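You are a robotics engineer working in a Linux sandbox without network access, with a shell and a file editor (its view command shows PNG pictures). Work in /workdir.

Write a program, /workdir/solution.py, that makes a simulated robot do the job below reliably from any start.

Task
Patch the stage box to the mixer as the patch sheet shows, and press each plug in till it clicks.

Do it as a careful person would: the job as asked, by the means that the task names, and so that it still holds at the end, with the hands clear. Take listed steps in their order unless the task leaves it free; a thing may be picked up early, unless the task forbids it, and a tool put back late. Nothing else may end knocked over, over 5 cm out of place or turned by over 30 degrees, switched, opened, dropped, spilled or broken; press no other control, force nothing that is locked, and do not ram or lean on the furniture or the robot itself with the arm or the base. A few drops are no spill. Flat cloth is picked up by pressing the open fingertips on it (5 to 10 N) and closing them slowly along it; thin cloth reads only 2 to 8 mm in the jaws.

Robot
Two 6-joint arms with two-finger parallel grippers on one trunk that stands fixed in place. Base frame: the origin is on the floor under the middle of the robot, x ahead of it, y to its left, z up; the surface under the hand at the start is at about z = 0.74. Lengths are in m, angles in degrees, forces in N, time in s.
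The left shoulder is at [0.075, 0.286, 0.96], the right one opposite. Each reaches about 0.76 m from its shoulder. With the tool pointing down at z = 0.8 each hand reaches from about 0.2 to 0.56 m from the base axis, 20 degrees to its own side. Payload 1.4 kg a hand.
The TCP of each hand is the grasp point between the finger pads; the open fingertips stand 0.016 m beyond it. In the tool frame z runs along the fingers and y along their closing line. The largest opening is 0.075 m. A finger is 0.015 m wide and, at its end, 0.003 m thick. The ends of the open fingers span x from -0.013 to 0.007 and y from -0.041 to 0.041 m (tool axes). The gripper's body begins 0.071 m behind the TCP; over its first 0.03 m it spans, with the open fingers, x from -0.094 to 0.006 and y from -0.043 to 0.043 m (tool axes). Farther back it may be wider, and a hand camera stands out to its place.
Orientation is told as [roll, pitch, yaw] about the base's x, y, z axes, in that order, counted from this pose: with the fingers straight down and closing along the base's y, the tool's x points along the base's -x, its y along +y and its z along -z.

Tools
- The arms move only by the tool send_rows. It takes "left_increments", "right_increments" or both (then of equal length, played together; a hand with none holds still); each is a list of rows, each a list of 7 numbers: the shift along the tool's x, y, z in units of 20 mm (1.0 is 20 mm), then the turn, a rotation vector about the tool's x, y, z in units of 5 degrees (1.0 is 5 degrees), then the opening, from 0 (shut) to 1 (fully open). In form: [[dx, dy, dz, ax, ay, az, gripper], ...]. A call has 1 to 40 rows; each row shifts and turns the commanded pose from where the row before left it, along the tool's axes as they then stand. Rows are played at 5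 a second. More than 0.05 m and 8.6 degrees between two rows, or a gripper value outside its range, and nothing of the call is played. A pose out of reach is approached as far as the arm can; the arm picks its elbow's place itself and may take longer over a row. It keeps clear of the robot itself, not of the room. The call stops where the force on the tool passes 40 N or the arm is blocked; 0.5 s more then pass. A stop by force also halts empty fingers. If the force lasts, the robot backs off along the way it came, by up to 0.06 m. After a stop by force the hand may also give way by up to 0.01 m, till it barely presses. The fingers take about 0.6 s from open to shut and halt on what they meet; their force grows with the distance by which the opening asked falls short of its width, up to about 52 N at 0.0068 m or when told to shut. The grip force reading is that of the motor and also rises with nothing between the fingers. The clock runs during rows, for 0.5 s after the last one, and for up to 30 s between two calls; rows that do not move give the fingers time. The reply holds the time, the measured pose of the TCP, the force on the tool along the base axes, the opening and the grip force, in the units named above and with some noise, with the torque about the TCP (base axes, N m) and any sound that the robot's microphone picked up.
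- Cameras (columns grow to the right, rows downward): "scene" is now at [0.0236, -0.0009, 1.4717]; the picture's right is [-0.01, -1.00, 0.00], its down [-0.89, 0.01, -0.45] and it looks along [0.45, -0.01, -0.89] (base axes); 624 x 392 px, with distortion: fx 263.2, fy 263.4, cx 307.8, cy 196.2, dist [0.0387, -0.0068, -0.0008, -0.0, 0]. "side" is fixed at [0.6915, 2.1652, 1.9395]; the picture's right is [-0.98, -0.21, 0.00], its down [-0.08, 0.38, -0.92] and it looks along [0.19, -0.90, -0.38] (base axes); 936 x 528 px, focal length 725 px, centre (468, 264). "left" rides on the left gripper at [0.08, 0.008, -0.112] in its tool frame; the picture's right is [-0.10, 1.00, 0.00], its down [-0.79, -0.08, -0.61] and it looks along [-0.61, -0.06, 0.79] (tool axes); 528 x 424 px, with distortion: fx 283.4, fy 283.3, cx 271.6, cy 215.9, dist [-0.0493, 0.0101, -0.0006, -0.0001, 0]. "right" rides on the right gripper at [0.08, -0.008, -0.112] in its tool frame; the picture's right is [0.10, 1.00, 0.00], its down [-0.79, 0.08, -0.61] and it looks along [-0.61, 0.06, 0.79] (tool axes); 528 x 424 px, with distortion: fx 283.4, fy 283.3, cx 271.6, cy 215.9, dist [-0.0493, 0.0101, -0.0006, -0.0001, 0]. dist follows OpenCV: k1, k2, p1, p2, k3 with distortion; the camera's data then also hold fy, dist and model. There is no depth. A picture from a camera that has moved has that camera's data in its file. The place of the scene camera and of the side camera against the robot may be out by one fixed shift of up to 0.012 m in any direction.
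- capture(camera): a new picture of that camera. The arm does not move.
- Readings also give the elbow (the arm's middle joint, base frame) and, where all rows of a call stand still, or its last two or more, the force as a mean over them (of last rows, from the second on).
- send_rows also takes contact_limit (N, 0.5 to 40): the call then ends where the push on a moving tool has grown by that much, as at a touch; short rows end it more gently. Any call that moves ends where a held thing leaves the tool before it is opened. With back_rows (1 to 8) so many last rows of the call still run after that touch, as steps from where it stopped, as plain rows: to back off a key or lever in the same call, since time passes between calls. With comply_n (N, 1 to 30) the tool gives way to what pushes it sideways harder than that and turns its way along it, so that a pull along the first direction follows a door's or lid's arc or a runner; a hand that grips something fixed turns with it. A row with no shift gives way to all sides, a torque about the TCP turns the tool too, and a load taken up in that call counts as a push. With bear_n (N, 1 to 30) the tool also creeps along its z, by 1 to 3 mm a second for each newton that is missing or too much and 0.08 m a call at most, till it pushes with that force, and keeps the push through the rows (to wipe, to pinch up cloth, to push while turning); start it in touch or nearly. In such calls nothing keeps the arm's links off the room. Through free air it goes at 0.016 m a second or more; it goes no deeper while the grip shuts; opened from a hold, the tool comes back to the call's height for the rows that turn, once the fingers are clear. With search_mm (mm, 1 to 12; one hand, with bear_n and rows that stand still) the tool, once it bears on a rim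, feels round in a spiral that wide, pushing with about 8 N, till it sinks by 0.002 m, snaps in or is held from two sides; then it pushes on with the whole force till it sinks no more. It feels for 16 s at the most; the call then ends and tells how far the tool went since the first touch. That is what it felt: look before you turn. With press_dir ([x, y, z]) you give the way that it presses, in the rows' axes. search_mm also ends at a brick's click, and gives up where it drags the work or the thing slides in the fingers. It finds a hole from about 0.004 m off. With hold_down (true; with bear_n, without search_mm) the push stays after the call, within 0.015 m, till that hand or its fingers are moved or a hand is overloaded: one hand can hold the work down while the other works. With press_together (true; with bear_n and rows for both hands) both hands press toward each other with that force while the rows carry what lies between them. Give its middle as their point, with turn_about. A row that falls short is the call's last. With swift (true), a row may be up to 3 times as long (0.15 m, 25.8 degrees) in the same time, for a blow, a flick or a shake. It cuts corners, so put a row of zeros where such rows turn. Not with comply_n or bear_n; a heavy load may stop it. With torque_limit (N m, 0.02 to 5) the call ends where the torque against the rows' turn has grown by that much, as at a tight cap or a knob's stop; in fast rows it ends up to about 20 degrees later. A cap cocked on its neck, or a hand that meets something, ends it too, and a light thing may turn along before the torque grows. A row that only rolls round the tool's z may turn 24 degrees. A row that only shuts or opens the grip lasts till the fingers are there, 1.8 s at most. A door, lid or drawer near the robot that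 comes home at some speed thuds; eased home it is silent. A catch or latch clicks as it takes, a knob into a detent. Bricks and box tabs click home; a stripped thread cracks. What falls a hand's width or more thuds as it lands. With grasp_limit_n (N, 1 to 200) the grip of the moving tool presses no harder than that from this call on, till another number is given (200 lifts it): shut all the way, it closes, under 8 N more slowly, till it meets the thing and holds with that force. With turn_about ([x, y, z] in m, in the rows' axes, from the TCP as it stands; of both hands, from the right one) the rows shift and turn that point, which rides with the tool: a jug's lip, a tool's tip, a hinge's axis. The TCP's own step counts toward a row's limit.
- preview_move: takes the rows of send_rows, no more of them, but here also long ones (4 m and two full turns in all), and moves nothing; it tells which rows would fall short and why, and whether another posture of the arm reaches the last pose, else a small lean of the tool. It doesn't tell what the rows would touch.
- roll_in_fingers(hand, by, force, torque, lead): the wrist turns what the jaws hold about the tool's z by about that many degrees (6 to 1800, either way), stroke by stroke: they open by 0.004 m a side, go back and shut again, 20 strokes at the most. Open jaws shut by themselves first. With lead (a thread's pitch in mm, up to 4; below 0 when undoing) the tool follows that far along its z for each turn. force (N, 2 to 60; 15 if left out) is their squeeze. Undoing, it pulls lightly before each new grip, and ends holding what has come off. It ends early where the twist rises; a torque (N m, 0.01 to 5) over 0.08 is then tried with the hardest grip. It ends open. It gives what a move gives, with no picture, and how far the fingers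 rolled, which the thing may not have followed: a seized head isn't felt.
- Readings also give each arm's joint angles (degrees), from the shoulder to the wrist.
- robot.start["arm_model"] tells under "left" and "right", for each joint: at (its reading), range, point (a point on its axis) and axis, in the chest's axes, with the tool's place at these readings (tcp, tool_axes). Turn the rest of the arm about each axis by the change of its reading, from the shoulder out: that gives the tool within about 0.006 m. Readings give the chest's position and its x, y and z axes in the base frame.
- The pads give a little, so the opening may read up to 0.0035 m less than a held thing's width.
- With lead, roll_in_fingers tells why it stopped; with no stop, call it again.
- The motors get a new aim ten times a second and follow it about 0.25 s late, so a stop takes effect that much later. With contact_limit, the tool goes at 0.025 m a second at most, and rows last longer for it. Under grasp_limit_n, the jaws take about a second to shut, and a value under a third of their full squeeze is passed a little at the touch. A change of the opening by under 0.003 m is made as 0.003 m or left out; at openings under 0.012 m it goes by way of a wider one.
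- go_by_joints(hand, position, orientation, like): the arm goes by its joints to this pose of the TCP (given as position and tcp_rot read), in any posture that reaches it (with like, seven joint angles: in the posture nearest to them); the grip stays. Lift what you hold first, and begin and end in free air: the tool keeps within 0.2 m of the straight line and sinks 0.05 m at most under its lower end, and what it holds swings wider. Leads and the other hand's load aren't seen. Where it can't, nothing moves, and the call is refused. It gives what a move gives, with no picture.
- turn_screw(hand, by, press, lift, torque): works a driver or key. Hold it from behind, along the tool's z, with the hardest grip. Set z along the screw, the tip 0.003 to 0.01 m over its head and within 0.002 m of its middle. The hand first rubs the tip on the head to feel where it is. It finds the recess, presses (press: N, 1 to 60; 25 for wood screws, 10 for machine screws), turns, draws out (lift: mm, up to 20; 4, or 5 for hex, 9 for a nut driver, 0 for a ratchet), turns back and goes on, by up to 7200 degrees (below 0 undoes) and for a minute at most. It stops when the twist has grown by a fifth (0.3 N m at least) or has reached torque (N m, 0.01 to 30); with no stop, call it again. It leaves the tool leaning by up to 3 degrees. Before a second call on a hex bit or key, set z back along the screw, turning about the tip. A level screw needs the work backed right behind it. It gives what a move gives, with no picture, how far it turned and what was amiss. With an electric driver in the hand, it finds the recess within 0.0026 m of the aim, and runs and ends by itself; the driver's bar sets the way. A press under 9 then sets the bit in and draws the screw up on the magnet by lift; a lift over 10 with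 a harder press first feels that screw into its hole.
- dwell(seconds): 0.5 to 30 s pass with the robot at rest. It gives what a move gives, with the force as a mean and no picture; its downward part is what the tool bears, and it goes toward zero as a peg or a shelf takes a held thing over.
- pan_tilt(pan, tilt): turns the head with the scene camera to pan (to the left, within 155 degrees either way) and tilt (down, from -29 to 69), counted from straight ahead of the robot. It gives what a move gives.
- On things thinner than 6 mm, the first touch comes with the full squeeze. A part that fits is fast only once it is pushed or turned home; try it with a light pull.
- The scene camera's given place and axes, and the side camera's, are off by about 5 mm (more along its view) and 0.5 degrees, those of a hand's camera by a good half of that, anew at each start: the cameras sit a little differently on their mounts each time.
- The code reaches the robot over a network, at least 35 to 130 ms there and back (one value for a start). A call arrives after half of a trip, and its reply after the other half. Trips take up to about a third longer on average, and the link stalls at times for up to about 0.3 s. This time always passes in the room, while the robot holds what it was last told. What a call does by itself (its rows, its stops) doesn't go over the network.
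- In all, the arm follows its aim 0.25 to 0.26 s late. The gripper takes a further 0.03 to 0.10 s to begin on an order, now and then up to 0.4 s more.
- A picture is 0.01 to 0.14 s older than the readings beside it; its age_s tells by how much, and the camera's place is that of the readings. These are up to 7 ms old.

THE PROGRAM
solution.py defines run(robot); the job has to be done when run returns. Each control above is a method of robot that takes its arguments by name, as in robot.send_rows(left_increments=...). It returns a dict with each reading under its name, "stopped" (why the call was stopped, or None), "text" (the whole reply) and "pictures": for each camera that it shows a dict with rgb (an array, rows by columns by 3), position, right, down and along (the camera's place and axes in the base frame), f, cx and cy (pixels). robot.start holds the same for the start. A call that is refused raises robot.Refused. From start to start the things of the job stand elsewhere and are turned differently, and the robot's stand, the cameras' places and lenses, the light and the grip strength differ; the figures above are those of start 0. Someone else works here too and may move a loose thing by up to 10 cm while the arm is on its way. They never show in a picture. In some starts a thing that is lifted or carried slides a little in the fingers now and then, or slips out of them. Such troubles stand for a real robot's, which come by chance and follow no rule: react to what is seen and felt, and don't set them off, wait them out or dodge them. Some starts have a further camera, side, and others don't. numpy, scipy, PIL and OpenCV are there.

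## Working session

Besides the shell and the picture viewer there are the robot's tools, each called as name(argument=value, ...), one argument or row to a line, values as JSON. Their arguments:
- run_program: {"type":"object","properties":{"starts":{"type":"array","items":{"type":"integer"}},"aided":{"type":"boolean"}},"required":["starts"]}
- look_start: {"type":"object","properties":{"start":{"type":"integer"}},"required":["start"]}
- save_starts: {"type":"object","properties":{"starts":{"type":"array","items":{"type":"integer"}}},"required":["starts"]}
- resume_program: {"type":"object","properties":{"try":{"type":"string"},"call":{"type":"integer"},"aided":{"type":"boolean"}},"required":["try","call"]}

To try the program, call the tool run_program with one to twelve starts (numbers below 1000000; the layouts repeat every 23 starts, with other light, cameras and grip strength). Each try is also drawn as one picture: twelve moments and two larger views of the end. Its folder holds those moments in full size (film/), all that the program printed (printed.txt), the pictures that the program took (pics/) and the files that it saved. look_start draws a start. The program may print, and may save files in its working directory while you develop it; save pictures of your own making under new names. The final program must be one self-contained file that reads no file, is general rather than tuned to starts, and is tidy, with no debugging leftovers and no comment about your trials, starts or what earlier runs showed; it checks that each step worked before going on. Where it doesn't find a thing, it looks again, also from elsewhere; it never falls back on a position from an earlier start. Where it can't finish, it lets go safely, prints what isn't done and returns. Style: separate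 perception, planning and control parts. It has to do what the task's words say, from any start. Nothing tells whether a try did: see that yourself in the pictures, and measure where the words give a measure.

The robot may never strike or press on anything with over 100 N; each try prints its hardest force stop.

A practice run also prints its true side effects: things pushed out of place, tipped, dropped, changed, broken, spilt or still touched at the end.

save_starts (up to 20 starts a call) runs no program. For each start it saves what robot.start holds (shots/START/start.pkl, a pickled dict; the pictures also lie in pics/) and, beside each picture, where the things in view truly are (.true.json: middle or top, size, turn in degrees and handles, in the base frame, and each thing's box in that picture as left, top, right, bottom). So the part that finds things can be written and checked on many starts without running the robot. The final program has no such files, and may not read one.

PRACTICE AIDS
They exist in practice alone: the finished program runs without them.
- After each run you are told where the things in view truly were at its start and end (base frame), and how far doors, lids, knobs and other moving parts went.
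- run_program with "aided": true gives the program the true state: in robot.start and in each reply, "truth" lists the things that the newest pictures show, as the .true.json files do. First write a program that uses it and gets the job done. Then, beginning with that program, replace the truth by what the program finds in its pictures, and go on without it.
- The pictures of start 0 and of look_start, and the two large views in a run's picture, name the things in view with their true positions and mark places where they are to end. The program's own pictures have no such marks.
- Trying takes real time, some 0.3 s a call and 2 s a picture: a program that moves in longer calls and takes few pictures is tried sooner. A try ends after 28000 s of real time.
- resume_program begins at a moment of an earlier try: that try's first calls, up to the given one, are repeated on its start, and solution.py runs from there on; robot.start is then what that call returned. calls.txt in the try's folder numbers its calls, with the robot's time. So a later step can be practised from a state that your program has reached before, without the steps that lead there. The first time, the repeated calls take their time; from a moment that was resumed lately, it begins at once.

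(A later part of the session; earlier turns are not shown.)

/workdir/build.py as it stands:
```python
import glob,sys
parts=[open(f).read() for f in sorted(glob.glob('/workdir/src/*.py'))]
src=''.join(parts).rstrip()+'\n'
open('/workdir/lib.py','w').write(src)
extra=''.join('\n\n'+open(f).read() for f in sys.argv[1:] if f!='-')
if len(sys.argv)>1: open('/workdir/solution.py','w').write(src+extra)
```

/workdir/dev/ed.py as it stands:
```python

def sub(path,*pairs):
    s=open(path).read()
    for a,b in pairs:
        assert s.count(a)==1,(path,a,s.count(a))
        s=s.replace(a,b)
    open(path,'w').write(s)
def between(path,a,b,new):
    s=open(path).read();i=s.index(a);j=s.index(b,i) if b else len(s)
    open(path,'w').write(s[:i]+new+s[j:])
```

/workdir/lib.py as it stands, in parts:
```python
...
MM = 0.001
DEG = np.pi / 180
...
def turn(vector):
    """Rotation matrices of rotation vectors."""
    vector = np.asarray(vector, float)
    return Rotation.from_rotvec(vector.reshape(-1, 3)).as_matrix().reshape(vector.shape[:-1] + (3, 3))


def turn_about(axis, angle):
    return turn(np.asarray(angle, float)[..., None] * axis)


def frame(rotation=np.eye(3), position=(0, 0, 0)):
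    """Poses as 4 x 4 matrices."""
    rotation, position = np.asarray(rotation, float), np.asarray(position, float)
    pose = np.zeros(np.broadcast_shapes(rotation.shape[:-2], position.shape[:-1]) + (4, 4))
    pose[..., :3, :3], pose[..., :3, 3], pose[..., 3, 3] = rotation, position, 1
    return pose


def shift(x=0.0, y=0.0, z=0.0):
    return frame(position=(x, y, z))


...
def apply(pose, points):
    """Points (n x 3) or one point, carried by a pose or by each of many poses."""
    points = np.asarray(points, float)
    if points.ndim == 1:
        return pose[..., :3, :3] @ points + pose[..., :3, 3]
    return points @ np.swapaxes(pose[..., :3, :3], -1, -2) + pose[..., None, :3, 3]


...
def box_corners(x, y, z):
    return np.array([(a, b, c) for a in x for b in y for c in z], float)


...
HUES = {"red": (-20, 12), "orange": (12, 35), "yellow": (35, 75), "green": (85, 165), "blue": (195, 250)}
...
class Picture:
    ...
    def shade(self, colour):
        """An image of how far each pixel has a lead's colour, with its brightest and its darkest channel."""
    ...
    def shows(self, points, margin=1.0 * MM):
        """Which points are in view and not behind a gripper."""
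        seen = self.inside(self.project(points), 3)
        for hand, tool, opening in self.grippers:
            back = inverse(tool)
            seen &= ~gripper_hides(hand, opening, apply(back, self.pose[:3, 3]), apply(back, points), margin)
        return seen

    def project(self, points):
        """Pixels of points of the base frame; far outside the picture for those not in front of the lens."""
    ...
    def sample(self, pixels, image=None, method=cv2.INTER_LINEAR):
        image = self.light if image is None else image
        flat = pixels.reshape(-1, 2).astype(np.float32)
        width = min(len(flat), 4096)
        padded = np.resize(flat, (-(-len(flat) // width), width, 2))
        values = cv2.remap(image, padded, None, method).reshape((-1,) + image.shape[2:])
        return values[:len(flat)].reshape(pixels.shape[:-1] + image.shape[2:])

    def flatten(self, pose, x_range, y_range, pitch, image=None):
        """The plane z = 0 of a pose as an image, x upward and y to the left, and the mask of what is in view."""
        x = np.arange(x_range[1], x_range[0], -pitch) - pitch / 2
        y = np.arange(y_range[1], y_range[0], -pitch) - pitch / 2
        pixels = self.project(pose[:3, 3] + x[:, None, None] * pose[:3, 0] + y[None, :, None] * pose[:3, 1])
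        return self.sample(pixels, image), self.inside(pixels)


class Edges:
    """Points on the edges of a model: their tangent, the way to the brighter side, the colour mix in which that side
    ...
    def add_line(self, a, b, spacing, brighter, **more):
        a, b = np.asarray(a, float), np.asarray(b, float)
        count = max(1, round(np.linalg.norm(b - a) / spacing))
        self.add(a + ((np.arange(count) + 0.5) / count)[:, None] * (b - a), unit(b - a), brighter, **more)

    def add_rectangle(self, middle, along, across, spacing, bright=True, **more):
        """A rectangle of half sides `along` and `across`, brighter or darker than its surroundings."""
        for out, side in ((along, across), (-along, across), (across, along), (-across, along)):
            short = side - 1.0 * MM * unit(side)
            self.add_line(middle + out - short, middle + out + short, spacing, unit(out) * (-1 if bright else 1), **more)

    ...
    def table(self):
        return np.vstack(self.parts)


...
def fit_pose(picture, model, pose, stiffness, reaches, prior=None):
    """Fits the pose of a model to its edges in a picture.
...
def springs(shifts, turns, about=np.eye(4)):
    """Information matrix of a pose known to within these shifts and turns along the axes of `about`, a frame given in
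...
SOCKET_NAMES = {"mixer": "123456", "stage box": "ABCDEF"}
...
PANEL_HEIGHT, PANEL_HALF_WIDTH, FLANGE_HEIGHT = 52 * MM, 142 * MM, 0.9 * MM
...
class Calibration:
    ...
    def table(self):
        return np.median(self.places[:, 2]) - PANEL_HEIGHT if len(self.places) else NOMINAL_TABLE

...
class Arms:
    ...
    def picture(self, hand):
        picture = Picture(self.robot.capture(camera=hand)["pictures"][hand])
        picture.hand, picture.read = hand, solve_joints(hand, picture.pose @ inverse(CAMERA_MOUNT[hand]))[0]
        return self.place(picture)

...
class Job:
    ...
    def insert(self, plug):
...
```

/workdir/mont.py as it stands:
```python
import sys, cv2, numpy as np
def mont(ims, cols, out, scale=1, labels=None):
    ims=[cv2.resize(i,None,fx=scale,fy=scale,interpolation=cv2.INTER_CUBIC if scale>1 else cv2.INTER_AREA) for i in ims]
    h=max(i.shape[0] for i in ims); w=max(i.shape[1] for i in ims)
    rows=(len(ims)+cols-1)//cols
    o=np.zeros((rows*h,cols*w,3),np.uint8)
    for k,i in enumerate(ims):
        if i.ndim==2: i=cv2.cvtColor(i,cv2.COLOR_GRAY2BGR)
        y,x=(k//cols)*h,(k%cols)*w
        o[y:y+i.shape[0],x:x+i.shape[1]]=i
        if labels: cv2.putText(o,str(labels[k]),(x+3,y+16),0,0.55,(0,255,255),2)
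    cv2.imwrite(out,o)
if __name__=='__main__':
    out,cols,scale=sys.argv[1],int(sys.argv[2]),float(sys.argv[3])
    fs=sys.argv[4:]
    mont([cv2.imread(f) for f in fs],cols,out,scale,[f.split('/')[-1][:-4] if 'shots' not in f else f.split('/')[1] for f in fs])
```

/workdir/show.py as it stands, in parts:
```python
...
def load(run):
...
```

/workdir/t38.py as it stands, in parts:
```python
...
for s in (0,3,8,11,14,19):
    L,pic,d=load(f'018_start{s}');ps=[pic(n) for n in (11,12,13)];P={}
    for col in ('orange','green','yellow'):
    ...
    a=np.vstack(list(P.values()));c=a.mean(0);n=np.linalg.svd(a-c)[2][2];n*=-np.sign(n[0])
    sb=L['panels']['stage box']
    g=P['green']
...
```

View /workdir/v/a.png

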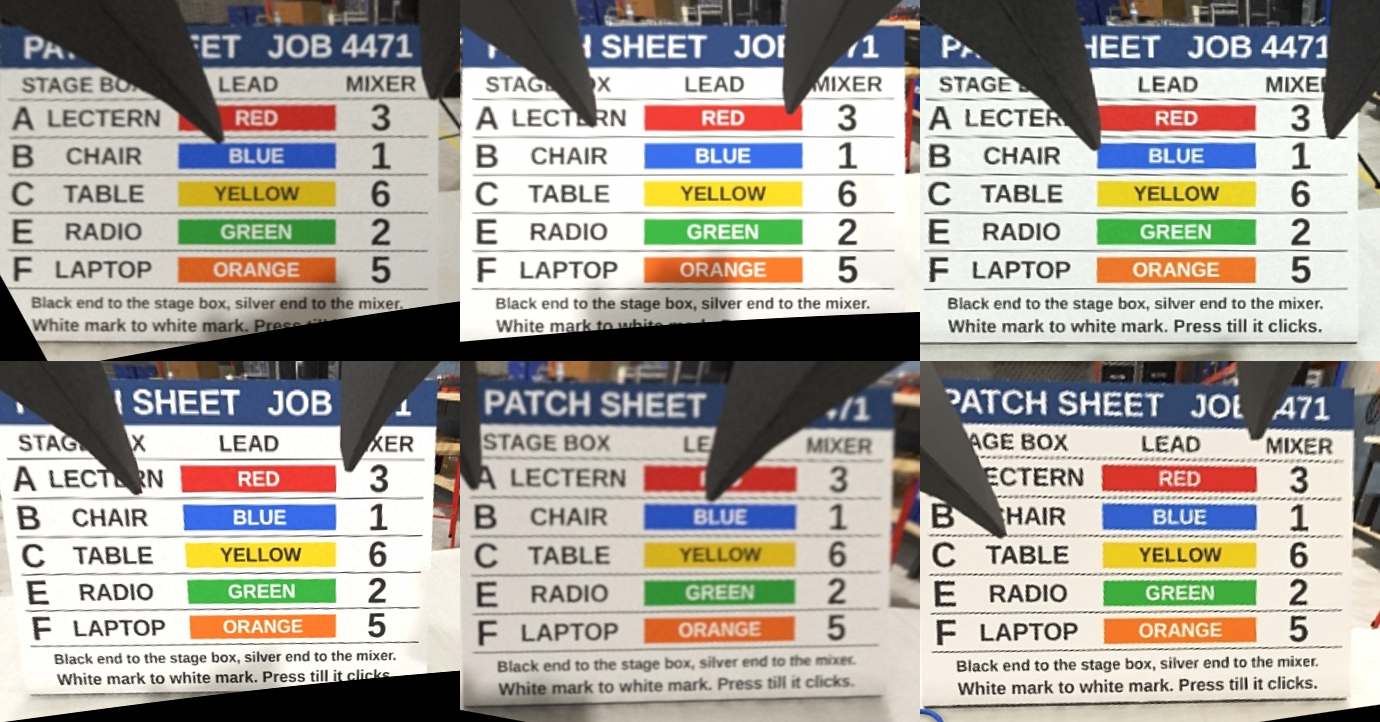

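```bash
cd /workdir && cat > src/40_sheet.py <<'EOF'
# ======================================================================================================================
# Perception: the patch sheet
# ======================================================================================================================
# The sheet's frame lies on its lower edge, below the colour bars: x up the sheet, y to the reader's left.

SHEET_LEAN, SHEET_X, SHEET_Y, HEADER_X = 30 * DEG, (0, 0.32), (-0.185, 0.262), 0.272
ROW_PITCH, BAR_HALF_HEIGHT, BAR_HALF_LENGTH = 38 * MM, 13 * MM, 78.5 * MM
ROW_X = 72 * MM + ROW_PITCH * np.arange(len(HUES))
COLUMN_Y = {"stage box": 0.236, "lead": 0.0, "mixer": -0.124}
CHOICES = {**SOCKET_NAMES, "lead": list(HUES)}
STROKES = {"A": "08 40 88, 16 76", "B": "04 54 63 61 50 00 08 58 77 75 54", "C": "72 61 50 20 11 03 05 17 28 58 67 76",
           "D": "00 08 48 67 75 73 61 40 00", "E": "60 00 08 68, 04 64", "F": "60 00 08, 04 64",
           "1": "12 30 38, 18 58", "2": "02 01 10 40 51 53 07 08 58", "3": "01 10 40 51 53 34 55 57 48 18 07",
           "4": "48 40 06 56", "5": "50 10 04 23 43 54 57 48 18 07", "6": "51 40 20 11 03 06 18 48 57 54 43 23 05"}


def sheet_edges():
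    edges = Edges()
    for x in ROW_X:
        edges.add_rectangle(x * X, BAR_HALF_HEIGHT * X, BAR_HALF_LENGTH * Y, 6 * MM, bright=False)
    edges.add_line((HEADER_X, SHEET_Y[0] + 0.01, 0), (HEADER_X, SHEET_Y[1] - 0.01, 0), 10 * MM, -X)
    return edges.table()


def find_sheet(picture, table):
    """The sheet's pose, or None. Its bars and its header are tried at all places on the table, then fitted."""
    coloured = np.vstack([box_corners(ROW_X, np.linspace(-0.07, 0.07, 5), [0]),
                          box_corners([HEADER_X + 8 * MM], (-0.14, 0, 0.2), [0])])
    white = np.vstack([box_corners(np.r_[ROW_X - ROW_PITCH / 2, ROW_X[0] - ROW_PITCH], (-0.06, 0.06), [0]),
                       box_corners(ROW_X, (-0.088, 0.088), [0])])
    colour = cv2.GaussianBlur(np.max([picture.shade(name)[..., 0] for name in HUES], 0), (0, 0), 1.5)
    x, y, yaw = box_corners(np.arange(0.5, 0.95, 0.008), np.arange(-0.4, 0.3, 0.01), np.arange(-24, 25, 6) * DEG).T
    poses = frame(turn_about(Z, yaw) @ turn((SHEET_LEAN - np.pi / 2) * Y), np.c_[x, y, np.full(len(x), table)])
    inside, outside = (picture.sample(picture.project(apply(poses, points)), colour).mean(1) for points in (coloured, white))
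    edges = sheet_edges()
    fit = max((fit_pose(picture, lambda at: edges[picture.shows(apply(at, edges[:, :3]), 2 * MM)], pose,
                        springs(0.02, 4 * DEG), (9, 6, 4, 3, 2, 2)) for pose in poses[np.argsort(outside - inside)[:5]]),
              key=lambda fit: fit.merit)
    return fit.pose if fit.share > 0.75 and fit.count > 150 else None


@lru_cache(maxsize=None)
def glyph(name):
    """A letter or digit as the sheet prints it, in pixels of a millimetre, with ink as 1."""
    strokes = [np.array([[int(digit) for digit in point] for point in stroke.split()]) for stroke in STROKES[name].split(",")]
    middle = (np.vstack(strokes).min(0) + np.vstack(strokes).max(0)) / 2
    image = np.zeros((120, 120), np.float32)
    cv2.polylines(image, [np.int32(60 + 10.4 * (stroke - middle)) for stroke in strokes], False, 1, 17)
    return cv2.GaussianBlur(cv2.resize(image, (30, 30), interpolation=cv2.INTER_AREA), (0, 0), 0.9)


def read_cell(picture, sheet, row, column):
    """What a cell of the sheet says, or None where it is hidden or unclear."""
    cell = sheet @ shift(ROW_X[row], COLUMN_Y[column])
    half_width = 0.07 if column == "lead" else 0.013
    points = apply(cell, box_corners(np.linspace(-0.01, 0.01, 4), np.linspace(-half_width, half_width, 8), [0]))
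    shown = picture.shows(points, 2 * MM)
    if shown.mean() < (0.4 if column == "lead" else 1):
        return None
    if column == "lead":
        scores = [1.5 * picture.sample(picture.project(points[shown]), picture.shade(name))[:, 0].mean() for name in HUES]
    else:
        ink = -picture.flatten(cell, (-0.018, 0.018), (-0.019, 0.019), MM, picture.tones)[0].mean(2)
        scores = [cv2.matchTemplate(ink, glyph(name), cv2.TM_CCOEFF_NORMED).max() for name in CHOICES[column]]
    second, best = np.sort(scores)[-2:]
    return CHOICES[column][np.argmax(scores)] if best > 0.7 and best > second + 0.04 else None


EOF
python3 build.py; cat > t40.py <<'EOF'
from show import *
import time,lib
np.set_printoptions(precision=2,suppress=True,linewidth=200)
ims=[];R={}
for s in (0,3,8,11,14,19):
    L,pic,d=load(f'018_start{s}');table=L['panels']['mixer'][2,3]-PANEL_HEIGHT
    for n in (11,12,13):
        p=pic(n);t=time.time();P=find_sheet(p,table);t=time.time()-t
        if P is None: print(s,n,'none');continue
        print(s,n,'%.1fs'%t,(P[:3,3]*1000).round(),'lean %.1f yaw %.1f'%(np.degrees(np.arcsin(P[2,2])),np.degrees(np.arctan2(-P[0,1],P[1,1]))),[''.join((read_cell(p,P,r,c) or '?')[0] for r in range(5)) for c in COLUMN_Y])
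        for r in range(5):
            for c,truth in (('stage box','FECBA'),('mixer','52613')):
                if read_cell(p,P,r,c):
                    ink=-p.flatten(P@shift(ROW_X[r],COLUMN_Y[c]),(-0.018,0.018),(-0.019,0.019),MM,p.tones)[0].mean(2)
                    m=[cv2.matchTemplate(ink,glyph(k),cv2.TM_CCOEFF_NORMED) for k in CHOICES[c]]
                    R.setdefault(truth[r],[]).append([x.max() for x in m]+list(cv2.minMaxLoc(m[CHOICES[c].index(truth[r])])[3]))
                    if (s,n) in((3,12),(0,11)): ims.append(np.uint8(255*(ink-ink.min())/np.ptp(ink)))
for k in sorted(R): a=np.array(R[k]);print(k,len(a),a.mean(0),'min best',a[:,:6].max(1).min().round(2),'min margin',np.diff(np.sort(a[:,:6])[:,-2:]).min().round(2),'pos sd',a[:,6:].std(0))
ims=ims[:20]+[np.uint8(255*glyph(k)) for k in STROKES]
mont(ims,10,'v/a.png',4)
EOF
python3 t40.py
```

```text
0 11 0.3s [628.   3. 734.] lean 29.1 yaw -9.8 ['FECBA', 'ogybr', '52613']
0 12 0.3s [624.   8. 731.] lean 29.1 yaw -9.0 ['?ECBA', 'ogybr', '52613']
0 13 0.2s [619.   6. 729.] lean 28.9 yaw -9.6 ['?ECB?', 'ogybr', '?2613']
3 11 0.3s [661.  -1. 732.] lean 28.9 yaw -12.3 ['FECBA', 'ogybr', '52613']
3 12 0.2s [660.  -1. 730.] lean 28.2 yaw -12.1 ['FECBA', 'ogybr', '52613']
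3 13 0.3s [658.  -0. 733.] lean 28.5 yaw -12.4 ['FECBA', 'ogybr', '?2613']
8 11 0.2s [644. -31. 731.] lean 29.3 yaw -8.1 ['FECBA', 'ogybr', '5261?']
8 12 0.3s [644. -23. 727.] lean 28.4 yaw -7.9 ['FECBA', 'ogybr', '52613']
8 13 0.3s [638. -24. 726.] lean 28.7 yaw -8.4 ['FECB?', 'ogybr', '52613']
11 11 0.3s [693. -18. 732.] lean 29.0 yaw -12.7 ['FECBA', 'ogybr', '5261?']
11 12 0.3s [693. -16. 730.] lean 28.3 yaw -12.6 ['FECBA', 'ogybr', '52613']
11 13 0.3s [688. -17. 731.] lean 28.9 yaw -13.0 ['FECBA', 'ogybr', '52613']
14 11 0.3s [ 755. -145.  733.] lean 28.4 yaw 7.8 ['FECB?', 'ogybr', '52613']
14 12 0.3s [ 752. -140.  730.] lean 28.7 yaw 8.6 ['FECB?', 'ogybr', '52613']
14 13 0.3s [ 750. -143.  731.] lean 28.8 yaw 9.1 ['FECBA', 'ogybr', '52?13']
19 11 0.3s [ 800. -187.  735.] lean 29.4 yaw 7.6 ['FECBA', 'ogybr', '526??']
19 12 0.3s [ 800. -180.  733.] lean 29.5 yaw 8.5 ['FEC??', 'ogybr', '52613']
19 13 0.3s [ 794. -182.  735.] lean 29.9 yaw 8.7 ['FECB?', 'ogybr', '52613']
1 17 [0.87 0.59 0.72 0.55 0.55 0.52 3.94 2.88] min best 0.84 min margin 0.14 pos sd [0.24 0.47]
2 18 [0.49 0.93 0.75 0.53 0.48 0.49 3.28 3.  ] min best 0.92 min margin 0.18 pos sd [0.65 0.  ]
3 15 [0.59 0.75 0.94 0.6  0.72 0.69 2.27 3.27] min best 0.92 min margin 0.17 pos sd [0.57 0.44]
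5 16 [0.44 0.52 0.69 0.39 0.92 0.81 3.56 2.56] min best 0.91 min margin 0.09 pos sd [1.  0.5]
6 17 [0.44 0.57 0.66 0.48 0.88 0.93 3.   3.  ] min best 0.9 min margin 0.04 pos sd [0.34 0.  ]
A 12 [0.89 0.44 0.22 0.14 0.4  0.53 5.83 3.5 ] min best 0.88 min margin 0.33 pos sd [1.82 0.5 ]
B 17 [0.47 0.86 0.69 0.68 0.74 0.67 5.41 2.94] min best 0.82 min margin 0.1 pos sd [1.54 0.24]
C 18 [0.31 0.63 0.93 0.77 0.59 0.47 4.78 2.67] min best 0.91 min margin 0.16 pos sd [1.62 0.47]
E 18 [0.37 0.78 0.57 0.58 0.94 0.79 4.33 2.33] min best 0.93 min margin 0.12 pos sd [1.53 0.47]
F 16 [0.47 0.63 0.42 0.44 0.77 0.92 5.06 2.94] min best 0.92 min margin 0.14 pos sd [1.43 0.24]
```

View /workdir/v/a.png

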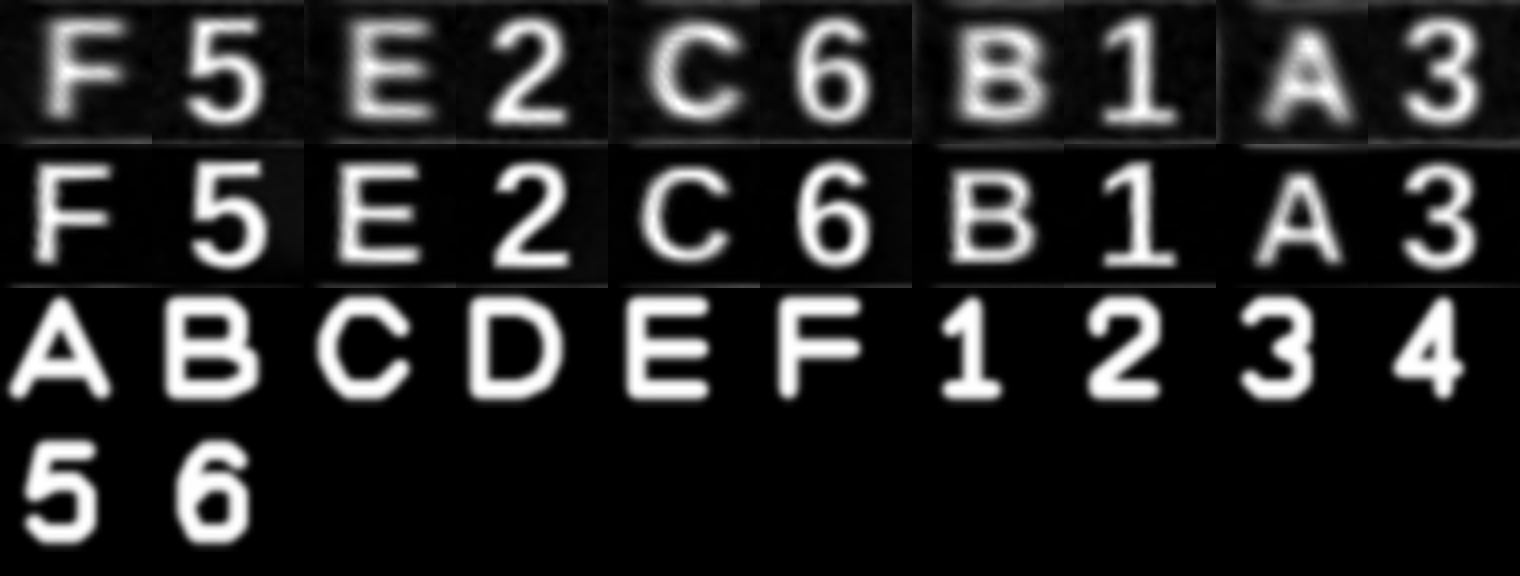

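```bash
cd /workdir && cat > /tmp/e.py <<'EOF'
import sys;sys.path.insert(0,'dev')
from ed import *
sub('src/40_sheet.py',
('30 * DEG, (0, 0.32), (-0.185, 0.262), 0.272','28.7 * DEG, (0, 0.305), (-0.176, 0.25), 0.263'),
('38 * MM, 13 * MM, 78.5 * MM','36.7 * MM, 12.6 * MM, 75.8 * MM'),('72 * MM + ROW','69.5 * MM + ROW'),
('"stage box": 0.236, "lead": 0.0, "mixer": -0.124','"stage box": 0.227, "lead": 0.0, "mixer": -0.12'),
('60 + 10.4 * (stroke - middle)) for stroke in strokes], False, 1, 17','60 + 10.1 * (stroke - middle)) for stroke in strokes], False, 1, 14'),
('"5": "50 10 04 23 43 54 57 48 18 07", "6": "51 40 20 11 03 06 18 48 57 54 43 23 05"','"5": "50 10 13 43 54 56 48 28 07", "6": "51 40 20 11 03 06 17 28 48 56 54 43 23 04"'),
('(-0.088, 0.088)','(-0.085, 0.085)'),('np.linspace(-0.07, 0.07, 5)','np.linspace(-0.068, 0.068, 5)'))
EOF
python3 /tmp/e.py; python3 build.py; python3 t40.py
```

```text
0 11 0.4s [618.  -2. 744.] lean 29.2 yaw -9.8 ['FECBA', 'ogybr', '52613']
0 12 0.3s [615.   5. 741.] lean 29.0 yaw -9.1 ['FECBA', 'ogybr', '52613']
0 13 0.3s [613.   5. 738.] lean 29.2 yaw -9.5 ['?ECB?', 'ogybr', '?2613']
3 11 0.2s [652.  -2. 741.] lean 28.8 yaw -12.4 ['FECBA', 'ogybr', '52613']
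3 12 0.3s [651.   0. 740.] lean 28.4 yaw -12.2 ['FECBA', 'ogybr', '52613']
3 13 0.3s [651.   3. 741.] lean 28.7 yaw -12.4 ['FECBA', 'ogybr', '?2613']
8 11 0.2s [631. -34. 741.] lean 29.4 yaw -8.1 ['FECBA', 'ogybr', '5261?']
8 12 0.2s [633. -24. 737.] lean 28.6 yaw -8.0 ['FECBA', 'ogybr', '5261?']
8 13 0.2s [629. -23. 736.] lean 29.1 yaw -8.3 ['FECB?', 'ogybr', '52613']
11 11 0.2s [682. -19. 742.] lean 28.9 yaw -12.8 ['FECBA', 'ogybr', '5261?']
11 12 0.3s [683. -15. 740.] lean 28.5 yaw -12.7 ['FECBA', 'ogybr', '52613']
11 13 0.3s [681. -15. 739.] lean 29.1 yaw -12.9 ['FECBA', 'ogybr', '52613']
14 11 0.2s [ 741. -140.  743.] lean 29.0 yaw 7.6 ['FECB?', 'ogybr', '52613']
14 12 0.2s [ 740. -135.  741.] lean 28.9 yaw 8.5 ['FECB?', 'ogybr', '52613']
14 13 0.2s [ 740. -135.  740.] lean 29.1 yaw 8.9 ['FECBA', 'ogybr', '52613']
19 11 0.2s [ 786. -186.  745.] lean 29.4 yaw 7.5 ['FECBA', 'ogybr', '526??']
19 12 0.2s [ 786. -177.  742.] lean 29.5 yaw 8.6 ['FEC??', 'ogybr', '52613']
19 13 0.2s [ 784. -177.  741.] lean 30.0 yaw 8.7 ['FECB?', 'ogybr', '52613']
1 17 [0.87 0.58 0.71 0.54 0.61 0.51 3.71 2.94] min best 0.84 min margin 0.13 pos sd [0.46 0.24]
2 18 [0.49 0.95 0.75 0.52 0.52 0.45 3.11 3.  ] min best 0.93 min margin 0.17 pos sd [0.46 0.  ]
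3 14 [0.59 0.76 0.94 0.6  0.76 0.67 2.14 3.07] min best 0.91 min margin 0.13 pos sd [0.74 0.26]
5 16 [0.44 0.53 0.7  0.4  0.87 0.79 2.94 2.75] min best 0.86 min margin 0.05 pos sd [0.66 0.43]
6 18 [0.44 0.56 0.67 0.47 0.78 0.91 2.83 3.  ] min best 0.9 min margin 0.11 pos sd [0.37 0.  ]
A 12 [0.89 0.45 0.24 0.16 0.42 0.56 4.33 3.25] min best 0.85 min margin 0.3 pos sd [1.8 0.6]
B 17 [0.47 0.86 0.69 0.68 0.74 0.68 4.24 2.94] min best 0.81 min margin 0.08 pos sd [1.55 0.24]
C 18 [0.31 0.62 0.93 0.77 0.59 0.49 3.78 2.72] min best 0.9 min margin 0.16 pos sd [1.51 0.45]
E 18 [0.37 0.8  0.61 0.61 0.95 0.81 3.33 2.39] min best 0.94 min margin 0.11 pos sd [1.37 0.49]
F 17 [0.48 0.65 0.45 0.47 0.79 0.93 4.18 3.12] min best 0.92 min margin 0.12 pos sd [1.34 0.32]
```

```bash
cd /workdir && sed -i 's/"5": "50 10 13 43 54 56 48 28 07"/"5": "50 10 04 13 43 54 57 48 18 07"/' src/40_sheet.py && python3 build.py && python3 t40.py | tail -8 | head -4; grep -hE "sight_socket|heard|try_socket" runs/017_start0/printed.txt | sed -E 's/ +/ /g' | cut -c1-120 | head -60; ls runs/017_start0; tail -5 runs/017_start0/printed.txt
```

```text
3 14 [0.59 0.76 0.94 0.6  0.71 0.67 2.14 3.07] min best 0.91 min margin 0.15 pos sd [0.74 0.26]
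5 16 [0.44 0.53 0.7  0.4  0.93 0.79 3.25 2.62] min best 0.91 min margin 0.11 pos sd [0.66 0.48]
6 18 [0.44 0.56 0.67 0.47 0.86 0.91 2.83 3.  ] min best 0.9 min margin 0.04 pos sd [0.37 0.  ]
A 12 [0.89 0.45 0.24 0.16 0.42 0.56 4.33 3.25] min best 0.85 min margin 0.3 pos sd [1.8 0.6]
 > try_socket blue female plug call53 t113 cpu31
 sight_socket tip [-5. 2.1 20.6] tilt [ 0. 1. -0.5] F [ 0.4 -0.2 0. ]
 sight_socket tip [-0.2 0.5 6.7] tilt [ 0.2 0.5 -0.2] F [ 2.6 1.3 -0.3]
 sight_socket tip [ 0.6 -0.1 3.3] tilt [ 0.1 -0.3 0. ] F [-1.1 -1.2 -0.4]
 sight_socket tip [ 0.6 0. -0.3] tilt [0. 1.4 0.1] F [-1.3 -0.4 1.4]
 sight_socket tip [-0.1 -0.1 -2.4] tilt [-0.1 2. 0.2] F [ 0.2 -0.2 5.6]
 #76 right {} t133 F [ 0.7 0.7 15.4] w 0.0183 ['heard: snap']
 sight_socket tip [-0.4 -0.1 -9.9] tilt [-0.3 2.1 0.2] F [-3.5 -2.4 -0.5]
 > try_socket yellow female plug call270 t741 cpu312
 sight_socket tip [ 3.6 -4.5 19.7] tilt [ 0.1 -1.3 -0.1] F [-2.8 2.7 0.5]
 sight_socket tip [-4.1 -1.3 12.4] tilt [-0.8 1.2 -1.2] F [ 0.3 -1.4 -0.5]
 sight_socket tip [0.2 1.9 4.1] tilt [0.1 0.6 0. ] F [-1.4 2.2 -0.2]
 sight_socket tip [0.5 1.8 4. ] tilt [0. 0.2 0. ] F [-1.4 2.2 -0.2]
 sight_socket tip [1.6 1.2 3.1] tilt [-0.1 -0. 0.1] F [-0.1 1. 0.2]
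 sight_socket tip [2. 1.2 3. ] tilt [-0.2 -0.5 0.2] F [-0.1 1. 0.2]
 sight_socket tip [-2. 0.5 4.4] tilt [ 0.6 3.2 -1.7] F [-2.2 3.4 -0.1]
 sight_socket tip [-1. -0. -2.2] tilt [ 0.1 -1.1 -0.7] F [ 1.3 -2.2 3.9]
 sight_socket tip [-0.8 0. -3.5] tilt [ 0.3 -1.3 -0.5] F [-0.9 3.7 6. ]
 #298 left {} t764 F [-2.3 3.5 13.1] w 0.0181 ['heard: snap']
 sight_socket tip [-0.4 -0. -9.9] tilt [ 0.1 -1.6 -0.3] F [-7.5 10.1 -1. ]
 > try_socket red female plug call380 t910 cpu361
 sight_socket tip [-1.9 1.3 17.3] tilt [-0.2 0.8 -1.9] F [-0.9 -0.7 -0.4]
 sight_socket tip [-0.4 -4.4 7.1] tilt [0.6 1.8 0. ] F [ 5.5 -5.8 -1.6]
 sight_socket tip [-0.9 -1.1 3.7] tilt [-0. -0.1 0.5] F [ 2.2 -2.2 -0.2]
 sight_socket tip [-1. -1. 3.8] tilt [ 0. -0.1 0.4] F [ 2.2 -2.2 -0.2]
 sight_socket tip [-1. -1. 2.9] tilt [-0.1 0.1 -0.4] F [-0.3 -0.7 0.4]
 sight_socket tip [-1.1 -0.9 2.8] tilt [-0. 0.3 -0.5] F [-0.3 -0.7 0.4]
 sight_socket tip [0. 0.3 2.7] tilt [-0.1 -0.4 -0.1] F [-0.3 -0.3 0.7]
 sight_socket tip [-1.4 0.6 -0.5] tilt [0.6 2. 0.4] F [ 4.2 -4.6 2.7]
 sight_socket tip [-1.3 0.6 -1.9] tilt [0.7 2.3 0.4] F [-0.3 0.5 5.6]
 #411 left {} t936 F [-0.2 0. 20.3] w 0.0185 ['heard: snap']
 sight_socket tip [-1.4 0.5 -9.8] tilt [0.8 1.9 0.6] F [-0.9 1.1 0.8]
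 > try_socket red male plug call443 t1001 cpu371
 sight_socket tip [ 0.4 -0.8 18.6] tilt [-0.6 0.6 -0.8] F [-1.1 4.1 0.1]
 sight_socket tip [0.2 0.6 7.1] tilt [ 0.2 0. -0.1] F [-0.1 1.1 1. ]
 sight_socket tip [0.1 0.5 2.4] tilt [ 0.2 0.1 -0.2] F [0.4 0.4 0.3]
 sight_socket tip [-0. 0.1 -1.8] tilt [0.1 0.6 0.7] F [0.8 0.2 3.1]
 sight_socket tip [ 0. 0. -5.3] tilt [0.1 0.6 1.1] F [-0.2 3.8 3.3]
 #456 left {} t1011 F [-0.4 0.7 17. ] w 0.0181 ['heard: snap']
 sight_socket tip [ 0. 0.1 -11.8] tilt [-0. 0.6 1. ] F [ 0.1 -0.9 0. ]
 > try_socket orange male plug call488 t1069 cpu382
 sight_socket tip [-3.9 2.5 21.1] tilt [ 1.5 1.4 -0.6] F [0.3 0.8 0.7]
 sight_socket tip [-0.4 0.1 6.9] tilt [0.2 0.4 0.1] F [-1.2 -1.4 -0.2]
 sight_socket tip [-0.3 0.8 1.9] tilt [-0.2 0.1 0.6] F [0.6 0.6 0.1]
 sight_socket tip [-1.4 0.9 -1.8] tilt [0.5 1.4 0.4] F [-4.9 -2.9 2.3]
 sight_socket tip [-1.6 0.8 -3. ] tilt [ 0.6 1. -0.6] F [1.2 1.4 6.7]
 #506 right {} t1084 F [ 1.1 3.1 18.4] w 0.0184 ['heard: snap']
 sight_socket tip [ -0.3 0. -11.8] tilt [0. 0.8 1.6] F [-1.1 -1.2 1.9]
 > try_socket blue male plug call607 t1285 cpu428
 sight_socket tip [-2.1 1.2 21. ] tilt [ 0.8 -0.3 1.2] F [0.1 0.4 1.8]
 sight_socket tip [-0.8 -0. 6.9] tilt [-0.1 0.8 0.2] F [ 0.6 0.1 -1.1]
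 sight_socket tip [ 0.1 -0.4 1.8] tilt [ 0.3 0.4 -0.2] F [0.1 1.2 0.6]
 sight_socket tip [-0.3 0.1 -1.2] tilt [0.6 1.8 0.8] F [ 0.1 -0.3 1.6]
 sight_socket tip [-0.6 0.1 -2.7] tilt [0.5 2.3 0.2] F [-1.9 -3.8 5.2]
 #625 right {} t1300 F [-1.4 0.9 19.8] w 0.0186 ['heard: snap']
 sight_socket tip [ -0.6 -0. -11.5] tilt [ 0.2 2. -0.4] F [3.3 5.7 0.5]
 > try_socket yellow male plug call828 t1807 cpu594
 sight_socket tip [ 4.3 6.7 16.8] tilt [1.2 0.6 0.6] F [ 1. 0.9 -0.6]
 sight_socket tip [ 1.2 -0.5 6.5] tilt [ 0.1 0.1 -0.3] F [ 1.4 0.7 -0.6]
 sight_socket tip [ 0. -1.4 1.9] tilt [-0.3 0.5 -0.5] F [-0.7 -0.5 0.2]
calls.txt
film
film.png
log.pkl
pics
printed.txt
solution.py
  study_grasp right R36 b35 f-11 w18.5
  pic268 mixer share 0.91 n105 [-0.9 -1.2 -1.3 -0.3  0.5 -0.2]
  sight_socket tip [  0.1  -0.4 -12.2] tilt [-0.5 -0.5 -0.1] F [0.8 1.6 1.3]
RESULT yellow male plug True 1
SEATED 7 [('blue male plug', 3, True), ('yellow female plug', 1, True), ('yellow male plug', 1, True), ('green female plug', 5, False), ('green male plug', 5, False), ('orange female plug', 5, False)]
```

```bash
cd /workdir && cat > t41.py <<'EOF'
from show import *
import lib
C={}
for s in (0,3,8,11,14,19):
    L,pic,d=load(f'018_start{s}');table=L['panels']['mixer'][2,3]-PANEL_HEIGHT
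    for n in (11,12):
        p=pic(n);P=find_sheet(p,table)
        for r in range(5):
            for c,truth in (('stage box','FECBA'),('mixer','52613')):
                if read_cell(p,P,r,c): C.setdefault(truth[r],[]).append(-p.flatten(P@shift(ROW_X[r],COLUMN_Y[c]),(-0.018,0.018),(-0.019,0.019),MM,p.tones)[0].mean(2))
def m(k,c): return np.mean([cv2.matchTemplate(i,glyph.__wrapped__(k),cv2.TM_CCOEFF_NORMED).max() for i in C[c]])
for k,rival in (('6','5'),('5','6'),('B','E'),('1','3')):
    val=lambda:m(k,k)-0.45*m(k,rival)
    best=val()
    for it in range(3):
        for i,ch in enumerate(STROKES[k]):
            if ch.isdigit():
                for dd in (-1,1):
                    old=STROKES[k];v=int(old[i])+dd
                    if 0<=v<=8:
                        STROKES[k]=old[:i]+str(v)+old[i+1:];x=val()
                        if x>best+.002: best=x
                        else: STROKES[k]=old
    print(k,STROKES[k],m(k,k),m(k,rival))
EOF
python3 t41.py
```

```text
6 51 40 20 11 02 06 17 28 48 55 44 33 33 14 0.93691415 0.7700605
5 50 00 14 13 43 54 66 48 18 07 0.9342837 0.8066214
B 14 54 72 51 41 11 18 48 87 65 54 0.92449474 0.64825916
1 11 30 38, 18 68 0.92260706 0.60814726
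```

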